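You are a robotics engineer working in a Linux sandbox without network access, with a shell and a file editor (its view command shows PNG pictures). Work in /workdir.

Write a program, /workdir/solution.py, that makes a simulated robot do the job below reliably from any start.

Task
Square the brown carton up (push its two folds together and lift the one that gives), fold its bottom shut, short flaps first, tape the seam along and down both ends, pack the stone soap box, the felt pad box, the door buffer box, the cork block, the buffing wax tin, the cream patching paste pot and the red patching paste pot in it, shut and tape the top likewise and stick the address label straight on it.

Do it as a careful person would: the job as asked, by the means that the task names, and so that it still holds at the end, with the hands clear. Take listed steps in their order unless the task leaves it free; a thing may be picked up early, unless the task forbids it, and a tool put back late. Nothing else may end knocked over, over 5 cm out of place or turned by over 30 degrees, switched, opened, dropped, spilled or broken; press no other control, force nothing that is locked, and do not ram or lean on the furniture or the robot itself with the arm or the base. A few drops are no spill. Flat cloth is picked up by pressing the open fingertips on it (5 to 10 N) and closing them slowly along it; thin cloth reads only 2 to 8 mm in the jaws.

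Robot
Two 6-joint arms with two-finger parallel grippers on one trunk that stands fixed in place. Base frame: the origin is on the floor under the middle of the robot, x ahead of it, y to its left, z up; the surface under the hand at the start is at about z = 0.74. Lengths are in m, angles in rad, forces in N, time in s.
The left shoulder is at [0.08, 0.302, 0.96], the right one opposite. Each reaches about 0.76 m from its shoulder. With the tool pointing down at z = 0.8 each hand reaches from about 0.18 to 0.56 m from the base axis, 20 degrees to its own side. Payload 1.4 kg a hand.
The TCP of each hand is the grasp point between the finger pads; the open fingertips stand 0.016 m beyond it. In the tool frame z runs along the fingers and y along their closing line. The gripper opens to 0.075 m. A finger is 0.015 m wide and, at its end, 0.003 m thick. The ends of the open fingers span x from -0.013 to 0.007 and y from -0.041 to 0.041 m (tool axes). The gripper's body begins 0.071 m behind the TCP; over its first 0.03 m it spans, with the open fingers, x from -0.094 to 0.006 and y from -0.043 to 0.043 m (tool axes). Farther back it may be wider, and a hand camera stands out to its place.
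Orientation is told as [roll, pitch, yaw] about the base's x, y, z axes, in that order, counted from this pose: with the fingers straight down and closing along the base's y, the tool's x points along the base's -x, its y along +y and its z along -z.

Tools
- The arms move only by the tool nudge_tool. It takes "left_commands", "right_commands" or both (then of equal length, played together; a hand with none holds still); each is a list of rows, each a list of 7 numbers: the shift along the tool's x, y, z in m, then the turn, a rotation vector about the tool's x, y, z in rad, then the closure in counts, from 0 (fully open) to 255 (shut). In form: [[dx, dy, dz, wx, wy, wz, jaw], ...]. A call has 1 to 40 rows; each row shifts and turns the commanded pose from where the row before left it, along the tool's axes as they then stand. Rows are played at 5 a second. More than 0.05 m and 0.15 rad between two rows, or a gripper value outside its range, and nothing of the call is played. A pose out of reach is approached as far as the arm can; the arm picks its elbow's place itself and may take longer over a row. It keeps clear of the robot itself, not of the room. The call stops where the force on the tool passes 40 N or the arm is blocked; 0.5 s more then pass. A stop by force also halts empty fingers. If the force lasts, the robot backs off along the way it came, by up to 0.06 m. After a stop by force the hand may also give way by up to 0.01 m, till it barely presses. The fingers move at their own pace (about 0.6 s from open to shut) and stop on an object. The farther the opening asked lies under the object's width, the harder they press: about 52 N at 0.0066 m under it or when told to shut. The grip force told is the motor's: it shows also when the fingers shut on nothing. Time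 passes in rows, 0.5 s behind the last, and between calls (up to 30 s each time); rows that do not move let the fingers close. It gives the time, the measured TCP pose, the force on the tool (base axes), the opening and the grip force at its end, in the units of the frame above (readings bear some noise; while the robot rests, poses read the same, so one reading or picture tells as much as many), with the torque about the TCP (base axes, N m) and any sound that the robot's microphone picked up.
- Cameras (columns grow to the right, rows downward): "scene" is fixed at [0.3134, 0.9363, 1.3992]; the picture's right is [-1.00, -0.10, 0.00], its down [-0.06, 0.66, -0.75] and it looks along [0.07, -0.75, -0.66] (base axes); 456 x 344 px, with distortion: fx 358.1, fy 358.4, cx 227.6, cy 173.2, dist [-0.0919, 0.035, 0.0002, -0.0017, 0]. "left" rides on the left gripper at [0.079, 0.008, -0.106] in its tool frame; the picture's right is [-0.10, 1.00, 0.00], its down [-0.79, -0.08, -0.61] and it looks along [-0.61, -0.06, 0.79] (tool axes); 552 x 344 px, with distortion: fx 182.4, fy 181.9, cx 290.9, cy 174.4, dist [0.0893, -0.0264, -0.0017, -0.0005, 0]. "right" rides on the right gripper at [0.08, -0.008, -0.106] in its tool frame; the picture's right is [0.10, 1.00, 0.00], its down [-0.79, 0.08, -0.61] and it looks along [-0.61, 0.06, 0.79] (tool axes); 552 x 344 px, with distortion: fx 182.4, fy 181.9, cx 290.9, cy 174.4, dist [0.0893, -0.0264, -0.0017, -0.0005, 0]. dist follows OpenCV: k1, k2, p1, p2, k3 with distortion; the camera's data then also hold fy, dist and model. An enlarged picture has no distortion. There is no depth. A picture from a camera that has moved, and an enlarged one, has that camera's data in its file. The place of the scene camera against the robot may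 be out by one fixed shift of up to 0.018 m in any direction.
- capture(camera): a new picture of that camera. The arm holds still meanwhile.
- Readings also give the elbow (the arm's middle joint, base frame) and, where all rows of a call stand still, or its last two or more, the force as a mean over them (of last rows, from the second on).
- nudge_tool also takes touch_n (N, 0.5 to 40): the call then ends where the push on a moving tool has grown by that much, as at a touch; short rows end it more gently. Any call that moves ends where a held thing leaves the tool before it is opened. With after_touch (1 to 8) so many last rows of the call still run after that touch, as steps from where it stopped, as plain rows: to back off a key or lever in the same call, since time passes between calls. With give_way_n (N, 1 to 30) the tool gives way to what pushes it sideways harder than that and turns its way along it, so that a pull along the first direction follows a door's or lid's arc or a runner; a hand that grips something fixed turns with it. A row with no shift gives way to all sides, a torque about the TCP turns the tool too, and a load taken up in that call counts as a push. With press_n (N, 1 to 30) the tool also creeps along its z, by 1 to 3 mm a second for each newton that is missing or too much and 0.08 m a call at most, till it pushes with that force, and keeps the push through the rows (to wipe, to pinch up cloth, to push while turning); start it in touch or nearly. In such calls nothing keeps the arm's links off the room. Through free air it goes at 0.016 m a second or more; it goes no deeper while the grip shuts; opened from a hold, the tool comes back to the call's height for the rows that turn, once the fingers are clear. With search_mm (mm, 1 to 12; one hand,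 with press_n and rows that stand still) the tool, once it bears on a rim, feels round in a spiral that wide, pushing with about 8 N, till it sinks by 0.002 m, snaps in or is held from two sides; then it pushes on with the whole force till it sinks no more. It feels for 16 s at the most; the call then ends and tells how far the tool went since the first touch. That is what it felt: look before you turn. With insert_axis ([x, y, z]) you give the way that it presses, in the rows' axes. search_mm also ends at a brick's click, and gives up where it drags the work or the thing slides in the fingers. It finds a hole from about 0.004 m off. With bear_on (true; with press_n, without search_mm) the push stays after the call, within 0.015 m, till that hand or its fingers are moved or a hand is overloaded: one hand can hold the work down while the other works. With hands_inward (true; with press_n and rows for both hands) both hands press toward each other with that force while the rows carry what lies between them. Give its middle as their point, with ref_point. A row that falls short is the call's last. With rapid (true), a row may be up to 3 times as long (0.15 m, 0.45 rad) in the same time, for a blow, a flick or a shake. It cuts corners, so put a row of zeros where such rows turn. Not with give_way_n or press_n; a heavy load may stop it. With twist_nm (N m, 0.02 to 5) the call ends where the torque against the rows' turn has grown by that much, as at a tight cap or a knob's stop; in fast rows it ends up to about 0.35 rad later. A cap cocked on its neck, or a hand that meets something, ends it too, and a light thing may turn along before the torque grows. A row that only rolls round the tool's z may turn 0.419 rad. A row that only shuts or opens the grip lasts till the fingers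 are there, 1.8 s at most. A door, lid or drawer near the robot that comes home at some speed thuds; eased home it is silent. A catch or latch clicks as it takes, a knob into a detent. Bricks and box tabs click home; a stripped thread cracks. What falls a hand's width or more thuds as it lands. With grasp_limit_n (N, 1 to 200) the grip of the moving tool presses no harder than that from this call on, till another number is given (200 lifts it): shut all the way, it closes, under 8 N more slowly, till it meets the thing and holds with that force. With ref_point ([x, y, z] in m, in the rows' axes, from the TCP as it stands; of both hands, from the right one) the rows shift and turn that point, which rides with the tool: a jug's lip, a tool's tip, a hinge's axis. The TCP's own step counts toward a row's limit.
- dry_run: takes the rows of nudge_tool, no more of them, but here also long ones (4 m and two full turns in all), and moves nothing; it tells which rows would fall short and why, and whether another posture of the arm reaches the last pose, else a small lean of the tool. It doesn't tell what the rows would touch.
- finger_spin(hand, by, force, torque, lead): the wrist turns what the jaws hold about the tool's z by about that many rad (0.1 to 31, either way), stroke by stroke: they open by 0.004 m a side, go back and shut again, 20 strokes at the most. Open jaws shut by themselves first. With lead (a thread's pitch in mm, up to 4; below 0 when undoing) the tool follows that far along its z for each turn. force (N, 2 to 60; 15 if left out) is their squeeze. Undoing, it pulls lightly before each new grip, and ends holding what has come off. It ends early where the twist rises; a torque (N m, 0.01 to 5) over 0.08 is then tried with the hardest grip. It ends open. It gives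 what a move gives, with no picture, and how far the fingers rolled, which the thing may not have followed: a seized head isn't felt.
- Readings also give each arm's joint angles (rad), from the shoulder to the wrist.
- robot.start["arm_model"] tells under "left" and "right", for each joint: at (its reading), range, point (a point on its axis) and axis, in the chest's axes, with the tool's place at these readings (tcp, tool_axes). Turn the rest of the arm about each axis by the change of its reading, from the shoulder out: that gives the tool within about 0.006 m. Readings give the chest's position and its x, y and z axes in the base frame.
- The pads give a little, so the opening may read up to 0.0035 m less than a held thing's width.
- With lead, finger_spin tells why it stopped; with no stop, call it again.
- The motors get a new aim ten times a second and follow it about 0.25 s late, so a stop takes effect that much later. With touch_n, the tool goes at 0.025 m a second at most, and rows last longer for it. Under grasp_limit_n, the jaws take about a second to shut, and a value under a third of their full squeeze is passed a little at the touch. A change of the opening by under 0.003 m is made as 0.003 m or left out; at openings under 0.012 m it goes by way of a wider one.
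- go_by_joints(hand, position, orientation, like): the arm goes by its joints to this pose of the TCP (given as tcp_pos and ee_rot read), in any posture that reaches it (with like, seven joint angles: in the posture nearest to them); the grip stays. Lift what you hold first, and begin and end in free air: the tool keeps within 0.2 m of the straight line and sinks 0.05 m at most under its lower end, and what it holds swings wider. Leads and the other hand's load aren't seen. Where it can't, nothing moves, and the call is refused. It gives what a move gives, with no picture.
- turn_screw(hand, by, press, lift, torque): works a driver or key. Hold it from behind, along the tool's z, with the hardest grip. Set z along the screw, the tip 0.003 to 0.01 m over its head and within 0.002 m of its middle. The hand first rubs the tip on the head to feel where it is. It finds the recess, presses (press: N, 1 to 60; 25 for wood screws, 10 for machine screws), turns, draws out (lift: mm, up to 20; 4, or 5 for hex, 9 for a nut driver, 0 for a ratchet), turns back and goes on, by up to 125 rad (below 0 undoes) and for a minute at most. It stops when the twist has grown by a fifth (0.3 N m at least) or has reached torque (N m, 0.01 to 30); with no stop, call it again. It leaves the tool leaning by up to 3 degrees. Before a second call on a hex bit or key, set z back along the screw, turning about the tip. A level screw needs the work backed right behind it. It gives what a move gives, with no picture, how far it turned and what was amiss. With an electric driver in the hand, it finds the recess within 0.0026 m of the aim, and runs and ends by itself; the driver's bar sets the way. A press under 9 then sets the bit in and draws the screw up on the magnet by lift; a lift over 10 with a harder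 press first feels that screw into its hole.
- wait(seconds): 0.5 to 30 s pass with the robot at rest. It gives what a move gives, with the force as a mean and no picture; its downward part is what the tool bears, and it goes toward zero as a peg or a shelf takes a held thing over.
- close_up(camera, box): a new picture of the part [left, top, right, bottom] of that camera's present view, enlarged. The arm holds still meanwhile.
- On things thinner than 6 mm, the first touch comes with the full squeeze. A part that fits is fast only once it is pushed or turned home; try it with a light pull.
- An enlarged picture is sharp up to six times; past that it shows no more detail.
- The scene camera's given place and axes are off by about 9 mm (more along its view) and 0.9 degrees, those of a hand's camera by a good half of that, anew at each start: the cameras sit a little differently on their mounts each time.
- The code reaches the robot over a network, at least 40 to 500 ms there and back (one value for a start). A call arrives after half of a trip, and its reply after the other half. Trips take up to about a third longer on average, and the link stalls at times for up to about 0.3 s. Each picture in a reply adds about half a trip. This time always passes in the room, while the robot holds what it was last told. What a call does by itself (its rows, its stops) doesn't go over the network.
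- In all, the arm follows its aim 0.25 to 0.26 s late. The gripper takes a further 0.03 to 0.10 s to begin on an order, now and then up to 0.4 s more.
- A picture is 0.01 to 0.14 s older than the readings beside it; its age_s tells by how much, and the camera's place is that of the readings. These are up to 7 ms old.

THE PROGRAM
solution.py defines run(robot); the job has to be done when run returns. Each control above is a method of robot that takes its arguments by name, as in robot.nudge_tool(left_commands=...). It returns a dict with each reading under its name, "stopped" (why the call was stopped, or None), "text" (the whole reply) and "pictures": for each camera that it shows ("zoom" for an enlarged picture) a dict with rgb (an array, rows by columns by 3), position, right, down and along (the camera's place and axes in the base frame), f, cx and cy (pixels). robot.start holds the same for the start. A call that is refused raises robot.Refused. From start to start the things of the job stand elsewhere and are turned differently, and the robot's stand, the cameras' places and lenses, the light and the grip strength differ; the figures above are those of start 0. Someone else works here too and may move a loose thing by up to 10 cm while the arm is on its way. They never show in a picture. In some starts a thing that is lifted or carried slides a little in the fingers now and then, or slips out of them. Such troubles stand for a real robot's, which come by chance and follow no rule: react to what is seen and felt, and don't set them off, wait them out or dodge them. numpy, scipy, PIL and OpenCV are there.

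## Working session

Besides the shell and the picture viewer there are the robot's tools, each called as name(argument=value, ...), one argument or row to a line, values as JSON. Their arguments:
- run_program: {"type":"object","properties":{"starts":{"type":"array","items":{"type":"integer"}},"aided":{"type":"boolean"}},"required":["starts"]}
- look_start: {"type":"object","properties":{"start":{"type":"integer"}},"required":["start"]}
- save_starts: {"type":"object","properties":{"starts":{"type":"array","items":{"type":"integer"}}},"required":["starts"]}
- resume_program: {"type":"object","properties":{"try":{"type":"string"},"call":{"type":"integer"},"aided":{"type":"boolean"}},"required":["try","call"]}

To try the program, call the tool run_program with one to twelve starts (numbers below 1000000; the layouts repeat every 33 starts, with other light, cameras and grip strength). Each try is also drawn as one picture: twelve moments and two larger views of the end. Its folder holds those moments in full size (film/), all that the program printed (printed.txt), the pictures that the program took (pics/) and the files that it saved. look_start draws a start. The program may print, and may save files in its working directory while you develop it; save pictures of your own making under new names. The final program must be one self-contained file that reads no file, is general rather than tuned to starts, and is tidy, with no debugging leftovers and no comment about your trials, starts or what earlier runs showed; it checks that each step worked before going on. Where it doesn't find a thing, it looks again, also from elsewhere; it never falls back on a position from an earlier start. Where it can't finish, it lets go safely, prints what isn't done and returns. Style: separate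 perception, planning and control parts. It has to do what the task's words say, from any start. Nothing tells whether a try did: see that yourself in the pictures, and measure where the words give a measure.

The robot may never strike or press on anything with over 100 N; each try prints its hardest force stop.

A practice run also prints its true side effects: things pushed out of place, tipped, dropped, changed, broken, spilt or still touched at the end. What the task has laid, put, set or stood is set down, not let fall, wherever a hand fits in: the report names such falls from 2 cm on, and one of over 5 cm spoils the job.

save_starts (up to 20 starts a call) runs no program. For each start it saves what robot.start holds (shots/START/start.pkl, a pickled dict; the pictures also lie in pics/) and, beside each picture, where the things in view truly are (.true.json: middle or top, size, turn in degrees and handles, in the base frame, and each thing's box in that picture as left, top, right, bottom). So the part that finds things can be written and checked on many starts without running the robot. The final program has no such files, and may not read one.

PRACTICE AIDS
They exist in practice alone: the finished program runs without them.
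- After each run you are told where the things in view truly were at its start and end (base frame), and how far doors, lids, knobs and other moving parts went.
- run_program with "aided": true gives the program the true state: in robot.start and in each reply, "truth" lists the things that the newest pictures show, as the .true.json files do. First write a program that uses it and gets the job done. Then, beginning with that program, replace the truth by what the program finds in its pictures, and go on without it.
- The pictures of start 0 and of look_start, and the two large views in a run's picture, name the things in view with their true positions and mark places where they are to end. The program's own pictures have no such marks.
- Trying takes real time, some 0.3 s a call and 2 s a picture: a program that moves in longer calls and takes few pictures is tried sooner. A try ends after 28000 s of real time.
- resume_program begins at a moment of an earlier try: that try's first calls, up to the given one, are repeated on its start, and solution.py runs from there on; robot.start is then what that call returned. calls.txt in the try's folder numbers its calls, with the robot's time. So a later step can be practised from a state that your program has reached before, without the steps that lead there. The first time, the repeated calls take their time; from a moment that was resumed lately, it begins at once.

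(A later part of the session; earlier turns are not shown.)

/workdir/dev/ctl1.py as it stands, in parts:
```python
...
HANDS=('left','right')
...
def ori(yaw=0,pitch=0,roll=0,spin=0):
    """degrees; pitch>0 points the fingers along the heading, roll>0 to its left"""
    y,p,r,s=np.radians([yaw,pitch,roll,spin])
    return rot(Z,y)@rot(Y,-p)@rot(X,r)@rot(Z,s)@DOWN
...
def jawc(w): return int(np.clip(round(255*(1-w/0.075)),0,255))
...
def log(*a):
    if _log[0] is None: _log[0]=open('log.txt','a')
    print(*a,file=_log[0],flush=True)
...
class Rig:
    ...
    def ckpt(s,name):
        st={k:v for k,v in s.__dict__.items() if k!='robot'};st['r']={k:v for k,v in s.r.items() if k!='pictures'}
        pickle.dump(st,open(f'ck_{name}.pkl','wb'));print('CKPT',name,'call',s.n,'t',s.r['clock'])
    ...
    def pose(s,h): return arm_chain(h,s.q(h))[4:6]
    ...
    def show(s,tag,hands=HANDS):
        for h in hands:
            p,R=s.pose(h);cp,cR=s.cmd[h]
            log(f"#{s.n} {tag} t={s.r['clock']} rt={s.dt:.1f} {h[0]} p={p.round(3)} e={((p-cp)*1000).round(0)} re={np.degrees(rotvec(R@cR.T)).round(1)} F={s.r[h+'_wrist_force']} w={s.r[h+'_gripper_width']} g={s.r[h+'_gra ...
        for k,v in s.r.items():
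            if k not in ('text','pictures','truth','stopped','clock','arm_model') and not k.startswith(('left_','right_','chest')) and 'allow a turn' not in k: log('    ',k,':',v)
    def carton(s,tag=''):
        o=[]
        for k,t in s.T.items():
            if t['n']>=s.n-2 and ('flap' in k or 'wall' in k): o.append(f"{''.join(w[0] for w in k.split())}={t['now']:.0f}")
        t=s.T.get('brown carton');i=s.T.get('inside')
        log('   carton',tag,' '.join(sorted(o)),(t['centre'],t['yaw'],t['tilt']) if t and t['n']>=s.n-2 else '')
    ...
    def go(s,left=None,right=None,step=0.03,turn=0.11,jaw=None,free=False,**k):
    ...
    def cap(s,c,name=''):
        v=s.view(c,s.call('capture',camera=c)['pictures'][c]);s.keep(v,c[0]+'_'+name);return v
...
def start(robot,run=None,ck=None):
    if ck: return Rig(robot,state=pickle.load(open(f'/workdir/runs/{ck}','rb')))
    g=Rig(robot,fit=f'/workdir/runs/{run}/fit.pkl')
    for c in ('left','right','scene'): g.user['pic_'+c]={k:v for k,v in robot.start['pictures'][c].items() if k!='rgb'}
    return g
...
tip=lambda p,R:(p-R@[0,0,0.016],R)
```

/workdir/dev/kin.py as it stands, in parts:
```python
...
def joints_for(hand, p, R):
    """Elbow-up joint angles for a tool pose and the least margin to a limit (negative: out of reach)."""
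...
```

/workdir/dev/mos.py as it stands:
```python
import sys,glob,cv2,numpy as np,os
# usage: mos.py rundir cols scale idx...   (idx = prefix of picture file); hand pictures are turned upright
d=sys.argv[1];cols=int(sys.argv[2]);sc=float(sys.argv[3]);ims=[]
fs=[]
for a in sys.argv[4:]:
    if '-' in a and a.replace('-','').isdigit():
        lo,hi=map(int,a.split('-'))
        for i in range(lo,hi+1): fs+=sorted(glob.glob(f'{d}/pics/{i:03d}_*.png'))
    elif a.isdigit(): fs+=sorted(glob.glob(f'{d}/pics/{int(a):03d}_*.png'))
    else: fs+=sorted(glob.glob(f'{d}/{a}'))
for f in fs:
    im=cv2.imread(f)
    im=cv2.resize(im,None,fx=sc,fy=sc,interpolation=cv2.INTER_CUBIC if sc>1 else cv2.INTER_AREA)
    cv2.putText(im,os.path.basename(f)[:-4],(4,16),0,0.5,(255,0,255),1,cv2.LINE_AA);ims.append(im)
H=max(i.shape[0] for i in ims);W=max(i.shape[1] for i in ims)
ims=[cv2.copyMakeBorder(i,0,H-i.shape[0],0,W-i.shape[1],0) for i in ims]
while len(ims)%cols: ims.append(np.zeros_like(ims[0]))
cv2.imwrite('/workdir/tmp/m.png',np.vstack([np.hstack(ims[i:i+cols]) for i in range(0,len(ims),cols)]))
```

View /workdir/tmp/m.png

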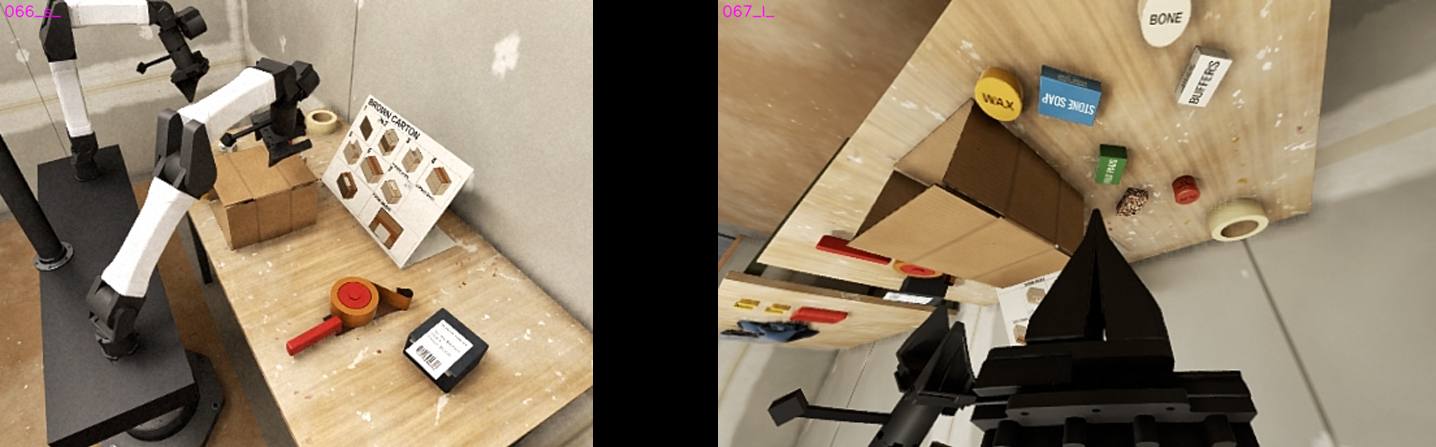

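```bash
cd /workdir/dev; cat > t1.py <<'EOF'
from ctl1 import *
for r in (35,45,60):
  for x,z in ((0.44,0.85),(0.48,0.85),(0.52,0.85),(0.44,0.87),(0.48,0.87),(0.52,0.87),(0.48,0.92),(0.52,0.92)):
    o=[]
    for h,y in (('left',0.13),('right',-0.09)):
        ok=[p for p in range(-40,100,2) if joints_for(h,*tip(np.array([x,y,z]),ori(0,p,-SIDE[h]*r)))[1]>0.07]
        o.append((min(ok),max(ok)) if ok else None)
    print(r,x,z,o)
EOF
python3 t1.py
```

```text
35 0.44 0.85 [(-22, 76), (-22, 76)]
35 0.48 0.85 [(-14, 78), (-14, 80)]
35 0.52 0.85 [(-4, 82), (-2, 84)]
35 0.44 0.87 [(-20, 78), (-20, 80)]
35 0.48 0.87 [(-12, 82), (-12, 82)]
35 0.52 0.87 [(-2, 84), (0, 86)]
35 0.48 0.92 [(-6, 88), (-6, 90)]
35 0.52 0.92 [(2, 92), (4, 92)]
45 0.44 0.85 [(-24, 76), (-28, 76)]
45 0.48 0.85 [(-16, 80), (-18, 80)]
45 0.52 0.85 [(-6, 84), (-6, 84)]
45 0.44 0.87 [(-22, 80), (-26, 80)]
45 0.48 0.87 [(-14, 82), (-16, 82)]
45 0.52 0.87 [(-4, 86), (-4, 86)]
45 0.48 0.92 [(-10, 90), (-12, 90)]
45 0.52 0.92 [(0, 92), (0, 94)]
60 0.44 0.85 [(-30, 78), (-36, 78)]
60 0.48 0.85 [(-20, 84), (-26, 82)]
60 0.52 0.85 [(-8, 88), (-12, 88)]
60 0.44 0.87 [(-28, 82), (-34, 82)]
60 0.48 0.87 [(-18, 86), (-24, 86)]
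60 0.52 0.87 [(-8, 90), (-10, 90)]
60 0.48 0.92 [(-14, 92), (-20, 94)]
60 0.52 0.92 [(-4, 96), (-6, 98)]
```

```bash
cd /workdir; cat >> dev/ctl1.py <<'EOF'
def tipof(g,h):
    p,R=g.pose(h);return p+R@[0,0,0.016]
def where(g,tag=''):
    o=[]
    for k,t in g.T.items():
        if t['n']>=g.n and ('flap' in k or 'wall' in k or k=='brown carton'): o.append(f"{''.join(w[0] for w in k.split())}{t['centre']}"+(f"={t['now']:.0f}" if 'now' in t else f" y{t['yaw']} t{t['tilt']}"))
    log('   where',tag,' '.join(sorted(o)))
EOF
cat > solution.py <<'EOF'
import sys; sys.path.insert(0,'/workdir/dev')
from ctl1 import *
def run(robot):
    g=start(robot,ck='011_start9/ck_sq.pkl')
    c=np.array([0.482,0.049,0.74]);a=-2;l=rot(Z,np.radians(a))@Y;f=rot(Z,np.radians(a))@X
    def clamp(H,p,gap): return {h:tip(H+l*SIDE[h]*(0.11+gap),ori(a,p,-SIDE[h]*45)) for h in HANDS}
    g.go(right=([0.45,-0.16,0.98],ori(a,40,30)),left=([0.45,0.25,0.98],ori(a,40,-30)),jaw=255);g.show('up')
    C=c+Z*0.077;d0=Z*0.045
    g.go(**clamp(C+d0+Z*0.05,76,0.04));g.show('pre')
    g.go(**clamp(C+d0,76,0.02));g.show('pre');g.carton()
    g.go(**clamp(C+d0,76,-0.02),step=0.01);g.show('clamp');where(g)
    g.cap('scene')
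    g.ckpt('clamp')
    for th in (0,15,30,45,60,75,90):
        t=np.radians(th);Rr=rot(l,t)
        hgt=0.077*np.cos(t)+0.124*np.sin(t)
        C=c+Z*(hgt+0.015)-f*0.05*th/90
        g.go(**clamp(C+Rr@d0,76-th,-0.02),step=0.015,turn=0.07);g.show(f'th{th}');where(g)
        if th in (45,90): g.cap('scene')
    g.go(**clamp(C+Rr@d0-Z*0.022,76-th,-0.02),step=0.008);g.show('down');where(g)
    g.go(**clamp(C+Rr@d0-Z*0.018,76-th,0.03),step=0.01);g.show('open');where(g)
    g.cap('scene');g.cap('left');g.cap('right')
    g.ckpt('stand')
EOF
```

```text
(no output)
```

resume_program(
  try="runs/011_start9",
  call=67,
  aided=true,
)

```text
start 9: the program ran to its end; ended at 149 s after 19 calls; force stops 0; side effects: none; picture: runs/012_start9/film.png
truly, at the start (base frame, m): brown carton middle [0.498, -0.03, 0.742], turned -98.0 degrees; stone soap box middle [0.429, 0.272, 0.754], turned -140.0 degrees; brown carton inside top [0.454, -0.024, 0.818], turned -98.0 degrees; felt pad box middle [0.559, 0.254, 0.756], turned 136.0 degrees; door buffer box middle [0.51, 0.42, 0.752], turned 135.0 degrees; cork block middle [0.682, 0.232, 0.753], turned 36.0 degrees; buffing wax tin middle [0.374, 0.162, 0.755], turned 38.0 degrees; patching paste pot middle [0.417, 0.404, 0.76], turned 57.0 degrees; patching paste pot middle [0.702, 0.341, 0.76], turned -101.0 degrees; address label middle [0.611, -0.557, 0.815], turned -79.0 degrees; brown carton front bottom flap middle [0.41, -0.018, 0.742], turned to 0.0 degrees (shut 90.0, open 0.0); brown carton back bottom flap middle [0.389, -0.166, 0.751], turned to 0.0 degrees (shut 90.0, open 0.0); brown carton left bottom flap middle [0.419, 0.016, 0.748], turned to 0.0 degrees (shut 90.0, open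 0.0); brown carton back wall middle [0.477, -0.179, 0.751], turned to 178.0 degrees (shut 90.0, open 0.0); brown carton left wall middle [0.503, 0.005, 0.748], turned to 2.0 degrees (shut 90.0, open 0.0); brown carton right wall middle [0.472, -0.214, 0.744], turned to 2.0 degrees (shut 90.0, open 0.0)
truly, at the end (base frame, m): stone soap box middle [0.429, 0.272, 0.754], turned -140.0 degrees; felt pad box middle [0.559, 0.254, 0.756], turned 136.0 degrees; cork block middle [0.682, 0.232, 0.753], turned 36.0 degrees; buffing wax tin middle [0.375, 0.202, 0.755], turned 35.0 degrees; patching paste pot middle [0.417, 0.404, 0.76], turned 57.0 degrees; patching paste pot middle [0.702, 0.341, 0.76], turned -101.0 degrees; address label middle [0.611, -0.557, 0.815], turned -79.0 degrees; brown carton left wall middle [0.49, 0.157, 0.819], turned to 89.1 degrees (shut 90.0, open 0.0); brown carton right wall middle [0.474, -0.066, 0.819], turned to 89.1 degrees (shut 90.0, open 0.0); brown carton left top flap middle [0.575, 0.151, 0.819], turned to 0.0 degrees (shut 90.0, open 0.0); brown carton right bottom flap middle [0.389, -0.06, 0.818], turned to 0.0 degrees (shut 90.0, open 0.0); brown carton left bottom flap middle [0.405, 0.162, 0.819], turned to 1.3 degrees (shut 90.0, open 0.0); brown carton right top flap middle [0.558, -0.072, 0.818], turned to 0.0 degrees (shut 90.0, open 0.0); brown carton back wall middle [0.482, 0.044, 0.895], turned to 90.9 degrees (shut 90.0, open 0.0); brown carton back bottom flap middle [0.393, 0.051, 0.895], turned to 0.0 degrees (shut 90.0, open 0.0); brown carton back top flap middle [0.57, 0.038, 0.895], turned to 0.0 degrees (shut 90.0, open 0.0)
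truly, parts that move: brown carton front bottom flap turns from 90 (shut) to 0 (open) degrees: 0 at the start, 0 to 0.2 on the way, 0.1 at the end; brown carton back bottom flap turns from 90 (shut) to 0 (open) degrees: 0 at the start, 0 to 0 on the way, 0 at the end; brown carton left bottom flap turns from 90 (shut) to 0 (open) degrees: 0 at the start, 0 to 1.3 on the way, 1.3 at the end; brown carton back wall turns from 90 (shut) to 0 (open) degrees: 178 at the start, 45 to 178 on the way, 90.9 at the end; brown carton left wall turns from 90 (shut) to 0 (open) degrees: 2 at the start, 2 to 105.1 on the way, 89.1 at the end; brown carton right wall turns from 90 (shut) to 0 (open) degrees: 2 at the start, 2 to 135 on the way, 89.1 at the end; brown carton right bottom flap turns from 90 (shut) to 0 (open) degrees: 0 at the start, 0 to 0 on the way, 0 at the end; brown carton right top flap turns from 90 (shut) to 0 (open) degrees: -0 at the start, -0 to -0 on the way, 0 at the end
CKPT clamp call 72 t 132.8
CKPT stand call 86 t 148.1
```

```bash
cd /workdir; cut -c1-260 runs/012_start9/log.txt | grep -v "limit" | head -50;  python3 dev/mos.py runs/012_start9 3 1.0 'v/*.png'
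```

```text
#68 up t=127.6 rt=2.5 l p=[0.451 0.252 0.978] e=[ 1.  2. -2.] re=[ 0.5  0.6 -0. ] F=[5.8, 2.4, 1.3] w=0.0 g=39.1
#68 up t=127.6 rt=2.5 r p=[ 0.443 -0.161  0.969] e=[ -7.  -1. -11.] re=[-0.5  1.9 -0.2] F=[0.3, 0.4, -2.3] w=0.0 g=38.4
#69 pre t=129.8 rt=2.2 l p=[0.475 0.212 0.909] e=[-1.  2. -6.] re=[0.1 1.3 0.6] F=[-0.1, 1.6, 2.7] w=0.0 g=39.4
#69 pre t=129.8 rt=2.2 r p=[ 0.463 -0.112  0.907] e=[-3. -0. -7.] re=[-0.2  1.6 -0. ] F=[1.0, -0.8, 3.8] w=0.0 g=38.5
#70 pre t=131.0 rt=1.4 l p=[0.472 0.19  0.86 ] e=[-4. -1. -5.] re=[-0.1  1.3 -0.1] F=[0.5, 2.1, 2.6] w=0.0 g=38.8
#70 pre t=131.0 rt=1.4 r p=[ 0.466 -0.092  0.86 ] e=[-0.  0. -5.] re=[-0.2  0.6 -0.1] F=[-2.1, -2.9, 2.8] w=0.0 g=38.3
   carton  bbf=0 bw=91 lbf=1 ltf=0 lw=89 rbf=0 rtf=0 rw=89 ([0.482, 0.049, 0.742], -92.0, 0)
#71 clamp t=132.8 rt=2.5 l p=[0.48  0.165 0.861] e=[ 6. 14. -4.] re=[1.  0.1 3.3] F=[-1.2, 5.0, 4.0] w=0.0 g=39.7
#71 clamp t=132.8 rt=2.5 r p=[ 0.477 -0.066  0.865] e=[  9. -14.  -0.] re=[-0.7 -0.7 -3.4] F=[-3.6, -6.5, 3.0] w=0.0 g=38.9
   where  bc[0.49, 0.046, 0.742] y-90.0 t0 bw[0.49, 0.044, 0.895]=91 lbf[0.406, 0.157, 0.819]=1 ltf[0.576, 0.157, 0.819]=0 lw[0.491, 0.157, 0.819]=89 rbf[0.405, -0.066, 0.818]=0 rtf[0.575, -0.067, 0.818]=0 rw[0.49, -0.066, 0.819]=89
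#73 th0 t=134.2 rt=2.9 l p=[0.478 0.165 0.87 ] e=[  4.  14. -10.] re=[1.1 1.1 3.4] F=[0.8, 4.4, -3.8] w=0.0 g=39.2
#73 th0 t=134.2 rt=2.9 r p=[ 0.475 -0.067  0.871] e=[  7. -15.  -9.] re=[-1.3  0.7 -3.5] F=[1.6, -4.0, -4.5] w=0.0 g=38.7
   where  bc[0.484, 0.045, 0.747] y-91.0 t2 bw[0.49, 0.044, 0.9]=91 lbf[0.403, 0.156, 0.827]=1 ltf[0.573, 0.156, 0.82]=0 lw[0.488, 0.156, 0.823]=89 rbf[0.401, -0.066, 0.827]=0 rtf[0.571, -0.068, 0.82]=0 rw[0.486, -0.067, 0.824]=89
#74 th15 t=136.0 rt=3.3 l p=[0.486 0.165 0.903] e=[ 7. 14. -8.] re=[2.1 0.3 3.1] F=[-0.5, 2.6, -3.5] w=0.0 g=39.4
#74 th15 t=136.0 rt=3.3 r p=[ 0.477 -0.067  0.897] e=[  5. -15. -13.] re=[-2.   0.7 -3.7] F=[-1.3, -2.4, -5.1] w=0.0 g=38.6
   where  bc[0.464, 0.048, 0.776] y-93.0 t15 lbf[0.407, 0.16, 0.874]=1 ltf[0.571, 0.153, 0.83]=0 lw[0.489, 0.157, 0.852]=90 rbf[0.396, -0.062, 0.871]=0 rtf[0.56, -0.07, 0.826]=0 rw[0.478, -0.066, 0.849]=90
#75 th30 t=137.6 rt=2.7 l p=[0.491 0.166 0.925] e=[ 8. 15. -5.] re=[ 2.8 -0.8  2.9] F=[-6.1, 2.2, -1.6] w=0.0 g=39.0
#75 th30 t=137.6 rt=2.7 r p=[ 0.481 -0.066  0.917] e=[  5. -14. -13.] re=[-2.5  0.7 -3.1] F=[-6.8, -4.6, -1.6] w=0.0 g=38.6
   where  bc[0.475, 0.053, 0.796] y-93.0 t12 lbf[0.413, 0.162, 0.893]=1 ltf[0.579, 0.156, 0.86]=0 lw[0.496, 0.16, 0.877]=90 rbf[0.402, -0.06, 0.882]=0 rtf[0.568, -0.067, 0.848]=0 rw[0.485, -0.063, 0.865]=90
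#76 th45 t=139.3 rt=2.8 l p=[0.493 0.166 0.931] e=[ 6. 16. -7.] re=[ 3.3 -0.7  2.5] F=[-6.4, 2.3, -1.4] w=0.0 g=39.3
#76 th45 t=139.3 rt=2.8 r p=[ 0.485 -0.066  0.929] e=[  5. -14. -10.] re=[-2.8 -0.1 -2.5] F=[-7.1, -3.9, -1.4] w=0.0 g=37.9
   where  bc[0.449, 0.051, 0.808] y-93.0 t24 lbf[0.407, 0.161, 0.916]=1 ltf[0.563, 0.157, 0.847]=0 lw[0.485, 0.159, 0.881]=90 rbf[0.398, -0.062, 0.909]=0 rtf[0.553, -0.066, 0.84]=0 rw[0.475, -0.064, 0.875]=90
#78 th60 t=141.0 rt=2.2 l p=[0.493 0.165 0.927] e=[ 5. 15. -8.] re=[ 3.5 -0.8  1.6] F=[-8.5, 2.5, -1.8] w=0.0 g=39.1
#78 th60 t=141.0 rt=2.2 r p=[ 0.484 -0.066  0.925] e=[  3. -14.  -9.] re=[-3.2 -0.1 -2.2] F=[-8.6, -4.9, -2.4] w=0.0 g=38.3
   where  bc[0.451, 0.05, 0.8] y-92.0 t21 lbf[0.404, 0.16, 0.905]=1 ltf[0.562, 0.156, 0.844]=0 lw[0.483, 0.158, 0.875]=90 rbf[0.394, -0.062, 0.899]=0 rtf[0.552, -0.068, 0.838]=0 rw[0.473, -0.065, 0.869]=90
#79 th75 t=142.7 rt=2.2 l p=[0.492 0.166 0.911] e=[ 5. 16. -7.] re=[ 3.7 -1.2  0.8] F=[-10.5, 1.8, -2.1] w=0.0 g=39.6
#79 th75 t=142.7 rt=2.2 r p=[ 0.483 -0.065  0.908] e=[  3. -13. -10.] re=[-3.2 -0.2 -1.2] F=[-9.3, -4.7, -2.5] w=0.0 g=38.7
   where  bc[0.453, 0.051, 0.781] y-93.0 t17 lbf[0.399, 0.161, 0.882]=1 ltf[0.561, 0.156, 0.833]=0 lw[0.48, 0.159, 0.857]=90 rbf[0.389, -0.061, 0.876]=0 rtf[0.551, -0.067, 0.826]=0 rw[0.47, -0.064, 0.851]=90
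#80 th90 t=144.3 rt=2.3 l p=[0.501 0.165 0.876] e=[ 18.  14. -14.] re=[ 3.4 -6.  -0.1] F=[-13.0, 2.5, -0.8] w=0.0 g=38.5
#80 th90 t=144.3 rt=2.3 r p=[ 0.479 -0.064  0.88 ] e=[  2. -12. -10.] re=[-3.4 -0.3 -0.6] F=[-11.0, -4.7, -0.6] w=0.0 g=38.3
   where  bc[0.481, 0.046, 0.747] y-96.0 t3 lbf[0.412, 0.165, 0.827]=1 ltf[0.581, 0.147, 0.819]=0 lw[0.496, 0.156, 0.823]=90 rbf[0.387, -0.057, 0.828]=0 rtf[0.556, -0.076, 0.82]=0 rw[0.472, -0.066, 0.824]=90
#82 down t=145.8 rt=2.3 l p=[0.489 0.166 0.865] e=[ 6. 16. -3.] re=[ 2.8 -2.1  0.2] F=[0.3, 2.8, 2.2] w=0.0 g=39.4
#82 down t=145.8 rt=2.3 r p=[ 0.478 -0.065  0.866] e=[  2. -13.  -2.] re=[-2.5 -0.3 -0.8] F=[-0.7, -2.9, 2.9] w=0.0 g=38.0
   where  bc[0.482, 0.046, 0.742] y-94.0 t0 bw[0.482, 0.045, 0.895]=91 lbf[0.406, 0.162, 0.819]=1 ltf[0.575, 0.151, 0.819]=0 lw[0.49, 0.157, 0.819]=89 rbf[0.389, -0.06, 0.818]=0 rtf[0.559, -0.072, 0.818]=0 rw[0.474, -0.066, 0.819]=89
#83 open t=148.1 rt=2.5 l p=[0.517 0.203 0.86 ] e=[ 32.   2. -12.] re=[  1.1 -10.2   0. ] F=[-8.2, -1.5, 0.4] w=0.0 g=39.3
#83 open t=148.1 rt=2.5 r p=[ 0.471 -0.103  0.864] e=[-4. -0. -8.] re=[-0.7  1.4 -0.1] F=[1.2, 0.6, -2.2] w=0.0 g=38.2
   where  bc[0.482, 0.046, 0.742] y-94.0 t0 bw[0.482, 0.044, 0.895]=91 lbf[0.405, 0.162, 0.819]=1 ltf[0.575, 0.151, 0.819]=0 lw[0.49, 0.157, 0.819]=89 rbf[0.389, -0.06, 0.818]=0 rtf[0.558, -0.072, 0.818]=0 rw[0.474, -0.066, 0.819]=89
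```

View /workdir/tmp/m.png

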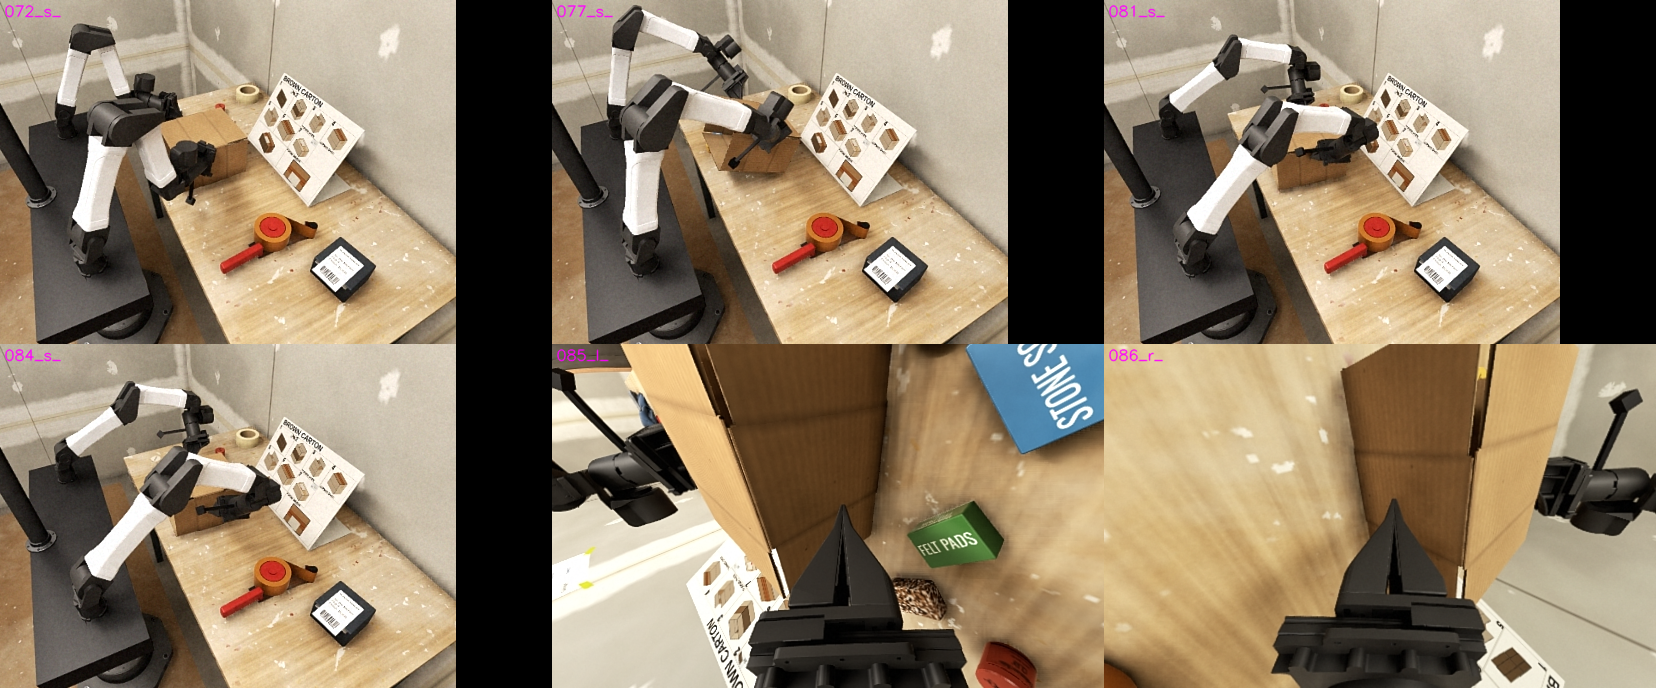

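```bash
cd /workdir; cat > solution.py <<'EOF'
import sys; sys.path.insert(0,'/workdir/dev')
from ctl1 import *
def run(robot):
    g=start(robot,ck='011_start9/ck_sq.pkl')
    c=np.array([0.482,0.049,0.74]);a=-2;l=rot(Z,np.radians(a))@Y;f=rot(Z,np.radians(a))@X
    def clamp(H,p,gap): return {h:tip(H+l*SIDE[h]*(0.11+gap),ori(a,p,-SIDE[h]*45)) for h in HANDS}
    g.go(right=([0.45,-0.16,0.98],ori(a,40,30)),left=([0.45,0.25,0.98],ori(a,40,-30)),jaw=255)
    C=c+Z*0.08;d0=-f*0.035
    g.go(**clamp(C+d0+Z*0.07,55,0.04))
    g.go(**clamp(C+d0,55,0.02));g.show('pre');g.carton()
    g.go(**clamp(C+d0,55,-0.02),step=0.01);g.show('clamp');where(g)
    for th in (15,30,45,60,75,90):
        t=np.radians(th);Rr=rot(l,t)
        hgt=0.077*np.cos(t)+0.124*np.sin(t)
        C=c+Z*(hgt+0.012)-f*0.02*th/90
        g.go(**clamp(C+Rr@d0,55-th*50/90,-0.02),step=0.015,turn=0.07);g.show(f'th{th}',['left']);where(g)
        if th in (45,90): g.cap('scene')
    g.go(**clamp(C+Rr@d0-Z*0.018,5,-0.02),step=0.008);g.show('down');where(g)
    g.go(**clamp(C+Rr@d0-Z*0.014,5,0.03),step=0.01);g.show('open');where(g)
    g.cap('scene')
    g.ckpt('stand')
EOF
sed -i "s/o.append(f\"{''.join(w\[0\] for w in k.split())}{t\['centre'\]}\"/o.append(f\"{''.join(w[0] for w in k.split())}\"+(str(t['centre']) if 'flap' not in k else '')/" dev/ctl1.py; tail -6 dev/ctl1.py
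```

```text
    p,R=g.pose(h);return p+R@[0,0,0.016]
def where(g,tag=''):
    o=[]
    for k,t in g.T.items():
        if t['n']>=g.n and ('flap' in k or 'wall' in k or k=='brown carton'): o.append(f"{''.join(w[0] for w in k.split())}"+(str(t['centre']) if 'flap' not in k else '')+(f"={t['now']:.0f}" if 'now' in t else f" y{t['yaw']} t{t['tilt']}"))
    log('   where',tag,' '.join(sorted(o)))
```

resume_program(
  try="runs/011_start9",
  call=67,
  aided=true,
)

```text
start 9: the program ran to its end; ended at 145 s after 15 calls; force stops 0; side effects: none; picture: runs/013_start9/film.png
truly, at the start (base frame, m): brown carton middle [0.498, -0.03, 0.742], turned -98.0 degrees; stone soap box middle [0.429, 0.272, 0.754], turned -140.0 degrees; brown carton inside top [0.454, -0.024, 0.818], turned -98.0 degrees; felt pad box middle [0.559, 0.254, 0.756], turned 136.0 degrees; door buffer box middle [0.51, 0.42, 0.752], turned 135.0 degrees; cork block middle [0.682, 0.232, 0.753], turned 36.0 degrees; buffing wax tin middle [0.374, 0.162, 0.755], turned 38.0 degrees; patching paste pot middle [0.417, 0.404, 0.76], turned 57.0 degrees; patching paste pot middle [0.702, 0.341, 0.76], turned -101.0 degrees; address label middle [0.611, -0.557, 0.815], turned -79.0 degrees; brown carton front bottom flap middle [0.41, -0.018, 0.742], turned to 0.0 degrees (shut 90.0, open 0.0); brown carton back bottom flap middle [0.389, -0.166, 0.751], turned to 0.0 degrees (shut 90.0, open 0.0); brown carton left bottom flap middle [0.419, 0.016, 0.748], turned to 0.0 degrees (shut 90.0, open 0.0); brown carton back wall middle [0.477, -0.179, 0.751], turned to 178.0 degrees (shut 90.0, open 0.0); brown carton left wall middle [0.503, 0.005, 0.748], turned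 to 2.0 degrees (shut 90.0, open 0.0); brown carton right wall middle [0.472, -0.214, 0.744], turned to 2.0 degrees (shut 90.0, open 0.0)
truly, at the end (base frame, m): brown carton middle [0.409, 0.049, 0.742], turned -77.0 degrees; stone soap box middle [0.429, 0.272, 0.754], turned -140.0 degrees; brown carton inside top [0.366, 0.039, 0.818], turned -77.0 degrees; felt pad box middle [0.559, 0.254, 0.756], turned 136.0 degrees; door buffer box middle [0.51, 0.42, 0.752], turned 135.0 degrees; cork block middle [0.682, 0.232, 0.753], turned 36.0 degrees; buffing wax tin middle [0.375, 0.202, 0.755], turned 35.0 degrees; patching paste pot middle [0.417, 0.404, 0.76], turned 57.0 degrees; patching paste pot middle [0.702, 0.341, 0.76], turned -101.0 degrees; address label middle [0.611, -0.557, 0.815], turned -79.0 degrees; brown carton left top flap middle [0.466, 0.174, 0.819], turned to 0.0 degrees (shut 90.0, open 0.0); brown carton right wall middle [0.436, -0.063, 0.819], turned to 87.4 degrees (shut 90.0, open 0.0); brown carton left wall middle [0.384, 0.155, 0.819], turned to 87.4 degrees (shut 90.0, open 0.0); brown carton right bottom flap middle [0.353, -0.083, 0.818], turned to 0.0 degrees (shut 90.0, open 0.0); brown carton right top flap middle [0.518, -0.043, 0.818], turned to -0.0 degrees (shut 90.0, open 0.0); brown carton back top flap middle [0.497, 0.063, 0.895], turned to 0.0 degrees (shut 90.0, open 0.0)
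truly, parts that move: brown carton front bottom flap turns from 90 (shut) to 0 (open) degrees: 0 at the start, 0 to 0 on the way, 0 at the end; brown carton back bottom flap turns from 90 (shut) to 0 (open) degrees: 0 at the start, 0 to 0 on the way, 0 at the end; brown carton left bottom flap turns from 90 (shut) to 0 (open) degrees: 0 at the start, 0 to 1.4 on the way, 1.4 at the end; brown carton back wall turns from 90 (shut) to 0 (open) degrees: 178 at the start, 90.6 to 178 on the way, 90.6 at the end; brown carton left wall turns from 90 (shut) to 0 (open) degrees: 2 at the start, 2 to 89.4 on the way, 87.4 at the end; brown carton right wall turns from 90 (shut) to 0 (open) degrees: 2 at the start, 2 to 89.4 on the way, 87.4 at the end; brown carton back top flap turns from 90 (shut) to 0 (open) degrees: 0 at the start, 0 to 0 on the way, 0 at the end; brown carton right top flap turns from 90 (shut) to 0 (open) degrees: 0 at the start, 0 to 0 on the way, -0 at the end
CKPT stand call 82 t 144.6
```

```bash
cd /workdir; cut -c1-200 runs/013_start9/log.txt | grep -v "limit" | head -50;  python3 dev/mos.py runs/013_start9 3 1.0 'v/*.png'
```

```text
#70 pre t=130.6 rt=1.4 l p=[0.439 0.191 0.824] e=[-4. -1. -2.] re=[0.  1.1 0.1] F=[1.2, 1.6, 2.5] w=0.0 g=39.4
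#70 pre t=130.6 rt=1.4 r p=[ 0.43  -0.092  0.82 ] e=[-3. -2. -6.] re=[-0.4  1.3  0.1] F=[-0.4, -1.6, 3.1] w=0.0 g=38.6
   carton  bbf=0 lbf=1 ltf=0 lw=89 rbf=0 rtf=0 rw=89 ([0.482, 0.049, 0.742], -92.0, 0)
#71 clamp t=132.2 rt=2.1 l p=[0.447 0.165 0.823] e=[ 5. 13. -4.] re=[1.7 0.2 2.8] F=[0.0, 5.5, 3.3] w=0.0 g=39.2
#71 clamp t=132.2 rt=2.1 r p=[ 0.441 -0.066  0.819] e=[  7. -15.  -7.] re=[-1.8 -0.1 -3.2] F=[-3.5, -7.0, 2.6] w=0.0 g=38.6
   where  bbf=0 bc[0.489, 0.047, 0.742] y-91.0 t0 lbf=1 ltf=0 lw[0.49, 0.156, 0.819]=88 rbf=0 rtf=0 rw[0.488, -0.067, 0.819]=88
#72 th15 t=133.8 rt=3.1 l p=[0.447 0.166 0.867] e=[ 7. 14. -8.] re=[ 2.4 -0.4  2.8] F=[-0.8, 3.7, -4.4] w=0.0 g=39.4
   where  bc[0.468, 0.047, 0.777] y-92.0 t16 lbf=1 ltf=0 lw[0.494, 0.155, 0.851]=88 rbf=0 rtf=0 rw[0.485, -0.069, 0.851]=88
#73 th30 t=135.2 rt=1.9 l p=[0.449 0.167 0.898] e=[ 7. 15. -9.] re=[ 3.  -0.5  2.7] F=[0.6, 2.8, -4.0] w=0.0 g=38.7
   where  bc[0.449, 0.049, 0.804] y-93.0 t30 lbf=1 ltf=0 lw[0.493, 0.155, 0.87]=88 rbf=0 rtf=0 rw[0.481, -0.068, 0.87]=88
#74 th45 t=136.7 rt=1.9 l p=[0.453 0.167 0.923] e=[ 8. 15. -6.] re=[ 3.4 -1.1  2.4] F=[-6.9, 1.9, -1.7] w=0.0 g=39.1
   where  bc[0.429, 0.05, 0.83] y-93.0 t45 lbf=1 ltf=0 lw[0.49, 0.156, 0.885]=88 rbf=0 rtf=0 rw[0.478, -0.067, 0.885]=88
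#76 th60 t=138.2 rt=2.4 l p=[0.457 0.167 0.931] e=[ 6. 16. -8.] re=[ 3.5 -1.1  2.1] F=[-8.5, 2.9, -0.5] w=0.0 g=39.7
   where  bc[0.422, 0.05, 0.841] y-93.0 t52 lbf=1 ltf=0 lw[0.488, 0.156, 0.888]=88 rbf=0 rtf=0 rw[0.476, -0.067, 0.89]=88
#77 th75 t=139.6 rt=2.0 l p=[0.463 0.166 0.932] e=[ 6. 15. -4.] re=[ 3.1 -1.1  1.5] F=[-8.3, 3.0, -0.8] w=0.0 g=39.3
   where  bc[0.423, 0.05, 0.842] y-93.0 t54 lbf=1 ltf=0 lw[0.49, 0.155, 0.887]=88 rbf=0 rtf=0 rw[0.479, -0.068, 0.887]=88
#78 th90 t=141.0 rt=1.8 l p=[0.469 0.167 0.917] e=[ 4. 16. -5.] re=[ 3.1 -1.3  1.2] F=[-9.6, 3.0, -0.7] w=0.0 g=39.5
   where  bc[0.422, 0.05, 0.839] y-92.0 t53 lbf=1 ltf=0 lw[0.487, 0.157, 0.885]=88 rbf=0 rtf=0 rw[0.48, -0.067, 0.885]=88
#80 down t=142.6 rt=3.2 l p=[0.467 0.166 0.902] e=[ 2. 15. -3.] re=[ 3.  -0.8  1.3] F=[-0.9, 4.2, 3.6] w=0.0 g=38.7
#80 down t=142.6 rt=3.2 r p=[ 0.46  -0.065  0.898] e=[  2. -13.  -6.] re=[-2.8  0.7 -1.7] F=[0.4, -3.9, 3.1] w=0.0 g=38.2
   where  bc[0.424, 0.051, 0.829] y-91.0 t47 lbf=1 ltf=0 lw[0.483, 0.157, 0.882]=87 rbf=0 rtf=0 rw[0.478, -0.067, 0.881]=87
#81 open t=144.6 rt=3.9 l p=[0.465 0.202 0.909] e=[-1.  1.  0.] re=[ 0.5 -0.1  0.1] F=[-8.8, -2.2, 0.0] w=0.0 g=39.3
#81 open t=144.6 rt=3.9 r p=[ 0.455 -0.102  0.901] e=[-0. -0. -7.] re=[-0.6  0.7 -0.1] F=[6.3, 0.5, -0.6] w=0.0 g=38.0
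   where  bc[0.409, 0.049, 0.742] y-77.0 t0 btf=0 ltf=0 lw[0.384, 0.155, 0.819]=87 rbf=0 rtf=-0 rw[0.436, -0.063, 0.819]=87
```

View /workdir/tmp/m.png

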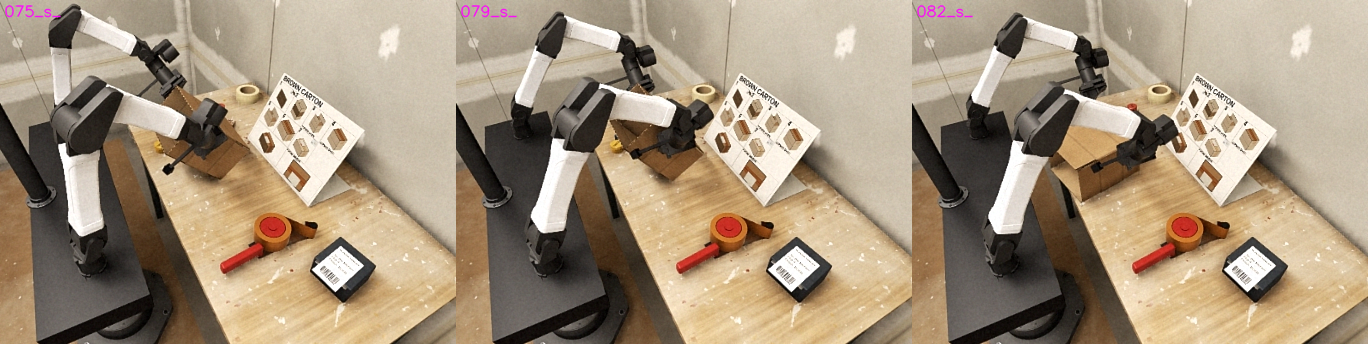

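```bash
cd /workdir/dev; cat > t1.py <<'EOF'
from ctl1 import *
for sp,rs in ((-90,(25,35,45,60)),(90,(50,60,70))):
 for r in rs:
  print('spin',sp,'r',r,'camera','inward' if (ori(0,0,r,sp)@X)[1]>0 else 'outward')
  for x,z in ((0.40,0.82),(0.44,0.82),(0.48,0.82),(0.52,0.82),(0.40,0.87),(0.44,0.87),(0.48,0.87),(0.52,0.87)):
    o=[]
    for h,y in (('left',0.11),('right',-0.11)):
        ok=[p for p in range(-60,120,2) if joints_for(h,*tip(np.array([x,y,z]),ori(0,p,-SIDE[h]*r,-SIDE[h]*sp)))[1]>0.07]
        o.append((min(ok),max(ok)) if ok else None)
    print('  ',x,z,o[0],end='')
  print()
EOF
python3 t1.py
```

```text
spin -90 r 25 camera inward
   0.4 0.82 (-36, 62)   0.44 0.82 (-28, 66)   0.48 0.82 (-22, 70)   0.52 0.82 (-14, 74)   0.4 0.87 (-30, 68)   0.44 0.87 (-24, 72)   0.48 0.87 (-18, 76)   0.52 0.87 (-10, 80)
spin -90 r 35 camera inward
   0.4 0.82 (-40, 60)   0.44 0.82 (-32, 66)   0.48 0.82 (-26, 70)   0.52 0.82 (-18, 76)   0.4 0.87 (-34, 68)   0.44 0.87 (-28, 72)   0.48 0.87 (-22, 76)   0.52 0.87 (-14, 82)
spin -90 r 45 camera inward
   0.4 0.82 (-44, 62)   0.44 0.82 (-38, 68)   0.48 0.82 (-30, 74)   0.52 0.82 (-22, 78)   0.4 0.87 (-38, 70)   0.44 0.87 (-32, 74)   0.48 0.87 (-26, 78)   0.52 0.87 (-18, 84)
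spin -90 r 60 camera inward
   0.4 0.82 (-52, 66)   0.44 0.82 (-44, 72)   0.48 0.82 (-36, 78)   0.52 0.82 (-28, 86)   0.4 0.87 (-46, 72)   0.44 0.87 (-40, 78)   0.48 0.87 (-32, 84)   0.52 0.87 (-24, 90)
spin 90 r 50 camera outward
   0.4 0.82 (-40, 58)   0.44 0.82 (-32, 62)   0.48 0.82 (-26, 68)   0.52 0.82 (-18, 72)   0.4 0.87 (-34, 66)   0.44 0.87 (-28, 70)   0.48 0.87 (-22, 74)   0.52 0.87 (-14, 78)
spin 90 r 60 camera outward
   0.4 0.82 (-44, 58)   0.44 0.82 (-36, 62)   0.48 0.82 (-30, 68)   0.52 0.82 (-22, 74)   0.4 0.87 (-40, 66)   0.44 0.87 (-32, 70)   0.48 0.87 (-26, 76)   0.52 0.87 (-18, 80)
spin 90 r 70 camera outward
   0.4 0.82 (-48, 58)   0.44 0.82 (-42, 64)   0.48 0.82 (-34, 70)   0.52 0.82 (-26, 76)   0.4 0.87 (-44, 66)   0.44 0.87 (-38, 72)   0.48 0.87 (-30, 76)   0.52 0.87 (-22, 82)
```

```bash
cd /workdir; cat > solution.py <<'EOF'
import sys; sys.path.insert(0,'/workdir/dev')
from ctl1 import *
def run(robot):
    g=start(robot,ck='011_start9/ck_sq.pkl')
    c=np.array([0.482,0.049,0.74]);a=-2;l=rot(Z,np.radians(a))@Y;f=rot(Z,np.radians(a))@X
    def clamp(H,p,gap):
        o={}
        for h in HANDS:
            R=ori(a,p,-SIDE[h]*45,SIDE[h]*90);o[h]=(H+l*SIDE[h]*(0.111+gap)-R@[0.006,0,0.016],R)
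        return o
    C=c+Z*0.08
    g.go(**clamp(C+Z*0.14-f*0.02,40,0.06),jaw=jawc(0.045))
    g.go(**clamp(C+Z*0.06,64,0.04))
    g.go(**clamp(C,64,0.02));g.show('pre');g.carton()
    g.go(**clamp(C,64,-0.02),step=0.01);g.show('clamp');where(g)
    for th in (0,30,60,90):
        t=np.radians(th);Rr=rot(l,t)
        hgt=0.077*np.cos(t)+0.124*np.sin(t)
        C=c+Z*(hgt+0.03)-f*0.03*th/90
        g.go(**clamp(C,64-th,-0.02),step=0.015,turn=0.07);g.show(f'th{th}');where(g)
        if th in (30,90): g.cap('scene')
    g.go(**clamp(C-Z*0.03,-26,-0.02),step=0.008);g.show('down');where(g)
    g.go(**clamp(C-Z*0.03,-26,0.03),step=0.01);g.show('open');where(g)
    g.cap('scene')
    g.ckpt('stand')
EOF
```

```text
(no output)
```

resume_program(
  try="runs/011_start9",
  call=67,
  aided=true,
)

```text
start 9: the program ran to its end; ended at 147 s after 13 calls; force stops 0; side effects: carton back is still touched; picture: runs/014_start9/film.png
truly, at the start (base frame, m): brown carton middle [0.498, -0.03, 0.742], turned -98.0 degrees; stone soap box middle [0.429, 0.272, 0.754], turned -140.0 degrees; brown carton inside top [0.454, -0.024, 0.818], turned -98.0 degrees; felt pad box middle [0.559, 0.254, 0.756], turned 136.0 degrees; door buffer box middle [0.51, 0.42, 0.752], turned 135.0 degrees; cork block middle [0.682, 0.232, 0.753], turned 36.0 degrees; buffing wax tin middle [0.374, 0.162, 0.755], turned 38.0 degrees; patching paste pot middle [0.417, 0.404, 0.76], turned 57.0 degrees; patching paste pot middle [0.702, 0.341, 0.76], turned -101.0 degrees; address label middle [0.611, -0.557, 0.815], turned -79.0 degrees; brown carton front bottom flap middle [0.41, -0.018, 0.742], turned to 0.0 degrees (shut 90.0, open 0.0); brown carton back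 bottom flap middle [0.389, -0.166, 0.751], turned to 0.0 degrees (shut 90.0, open 0.0); brown carton left bottom flap middle [0.419, 0.016, 0.748], turned to 0.0 degrees (shut 90.0, open 0.0); brown carton back wall middle [0.477, -0.179, 0.751], turned to 178.0 degrees (shut 90.0, open 0.0); brown carton left wall middle [0.503, 0.005, 0.748], turned to 2.0 degrees (shut 90.0, open 0.0); brown carton right wall middle [0.472, -0.214, 0.744], turned to 2.0 degrees (shut 90.0, open 0.0)
truly, at the end (base frame, m): brown carton middle [0.479, 0.094, 0.743], turned -92.0 degrees; stone soap box middle [0.428, 0.266, 0.754], turned -145.0 degrees; brown carton inside top [0.434, 0.094, 0.82], turned -92.0 degrees; felt pad box middle [0.559, 0.254, 0.756], turned 136.0 degrees; door buffer box middle [0.51, 0.42, 0.752], turned 135.0 degrees; cork block middle [0.682, 0.232, 0.753], turned 36.0 degrees; buffing wax tin middle [0.373, 0.233, 0.755], turned 32.0 degrees; patching paste pot middle [0.417, 0.404, 0.76], turned 57.0 degrees; patching paste pot middle [0.702, 0.341, 0.76], turned -101.0 degrees; address label middle [0.611, -0.557, 0.815], turned -79.0 degrees; brown carton left wall middle [0.481, 0.149, 0.797], turned to 42.0 degrees (shut 90.0, open 0.0); brown carton right wall middle [0.474, -0.074, 0.792], turned to 42.0 degrees (shut 90.0, open 0.0); brown carton right bottom flap middle [0.389, -0.071, 0.792], turned to 0.0 degrees (shut 90.0, open 0.0); brown carton back wall middle [0.475, -0.019, 0.846], turned to 138.0 degrees (shut 90.0, open 0.0); brown carton left bottom flap middle [0.396, 0.151, 0.796], turned to 1.3 degrees (shut 90.0, open 0.0); brown carton back bottom flap middle [0.387, -0.016, 0.846], turned to 0.0 degrees (shut 90.0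, open 0.0)
truly, parts that move: brown carton front bottom flap turns from 90 (shut) to 0 (open) degrees: 0 at the start, 0 to 0 on the way, 0 at the end; brown carton back bottom flap turns from 90 (shut) to 0 (open) degrees: 0 at the start, 0 to 0 on the way, 0 at the end; brown carton left bottom flap turns from 90 (shut) to 0 (open) degrees: 0 at the start, 0 to 1.3 on the way, 1.3 at the end; brown carton back wall turns from 90 (shut) to 0 (open) degrees: 178 at the start, 90.6 to 178 on the way, 138 at the end; brown carton left wall turns from 90 (shut) to 0 (open) degrees: 2 at the start, 2 to 89.4 on the way, 42 at the end; brown carton right wall turns from 90 (shut) to 0 (open) degrees: 2 at the start, 2 to 89.4 on the way, 42 at the end; brown carton back top flap turns from 90 (shut) to 0 (open) degrees: 0 at the start, 0 to 0 on the way, 0 at the end; brown carton right top flap turns from 90 (shut) to 0 (open) degrees: 0 at the start, 0 to 0 on the way, 0 at the end
CKPT stand call 80 t 147.1
```

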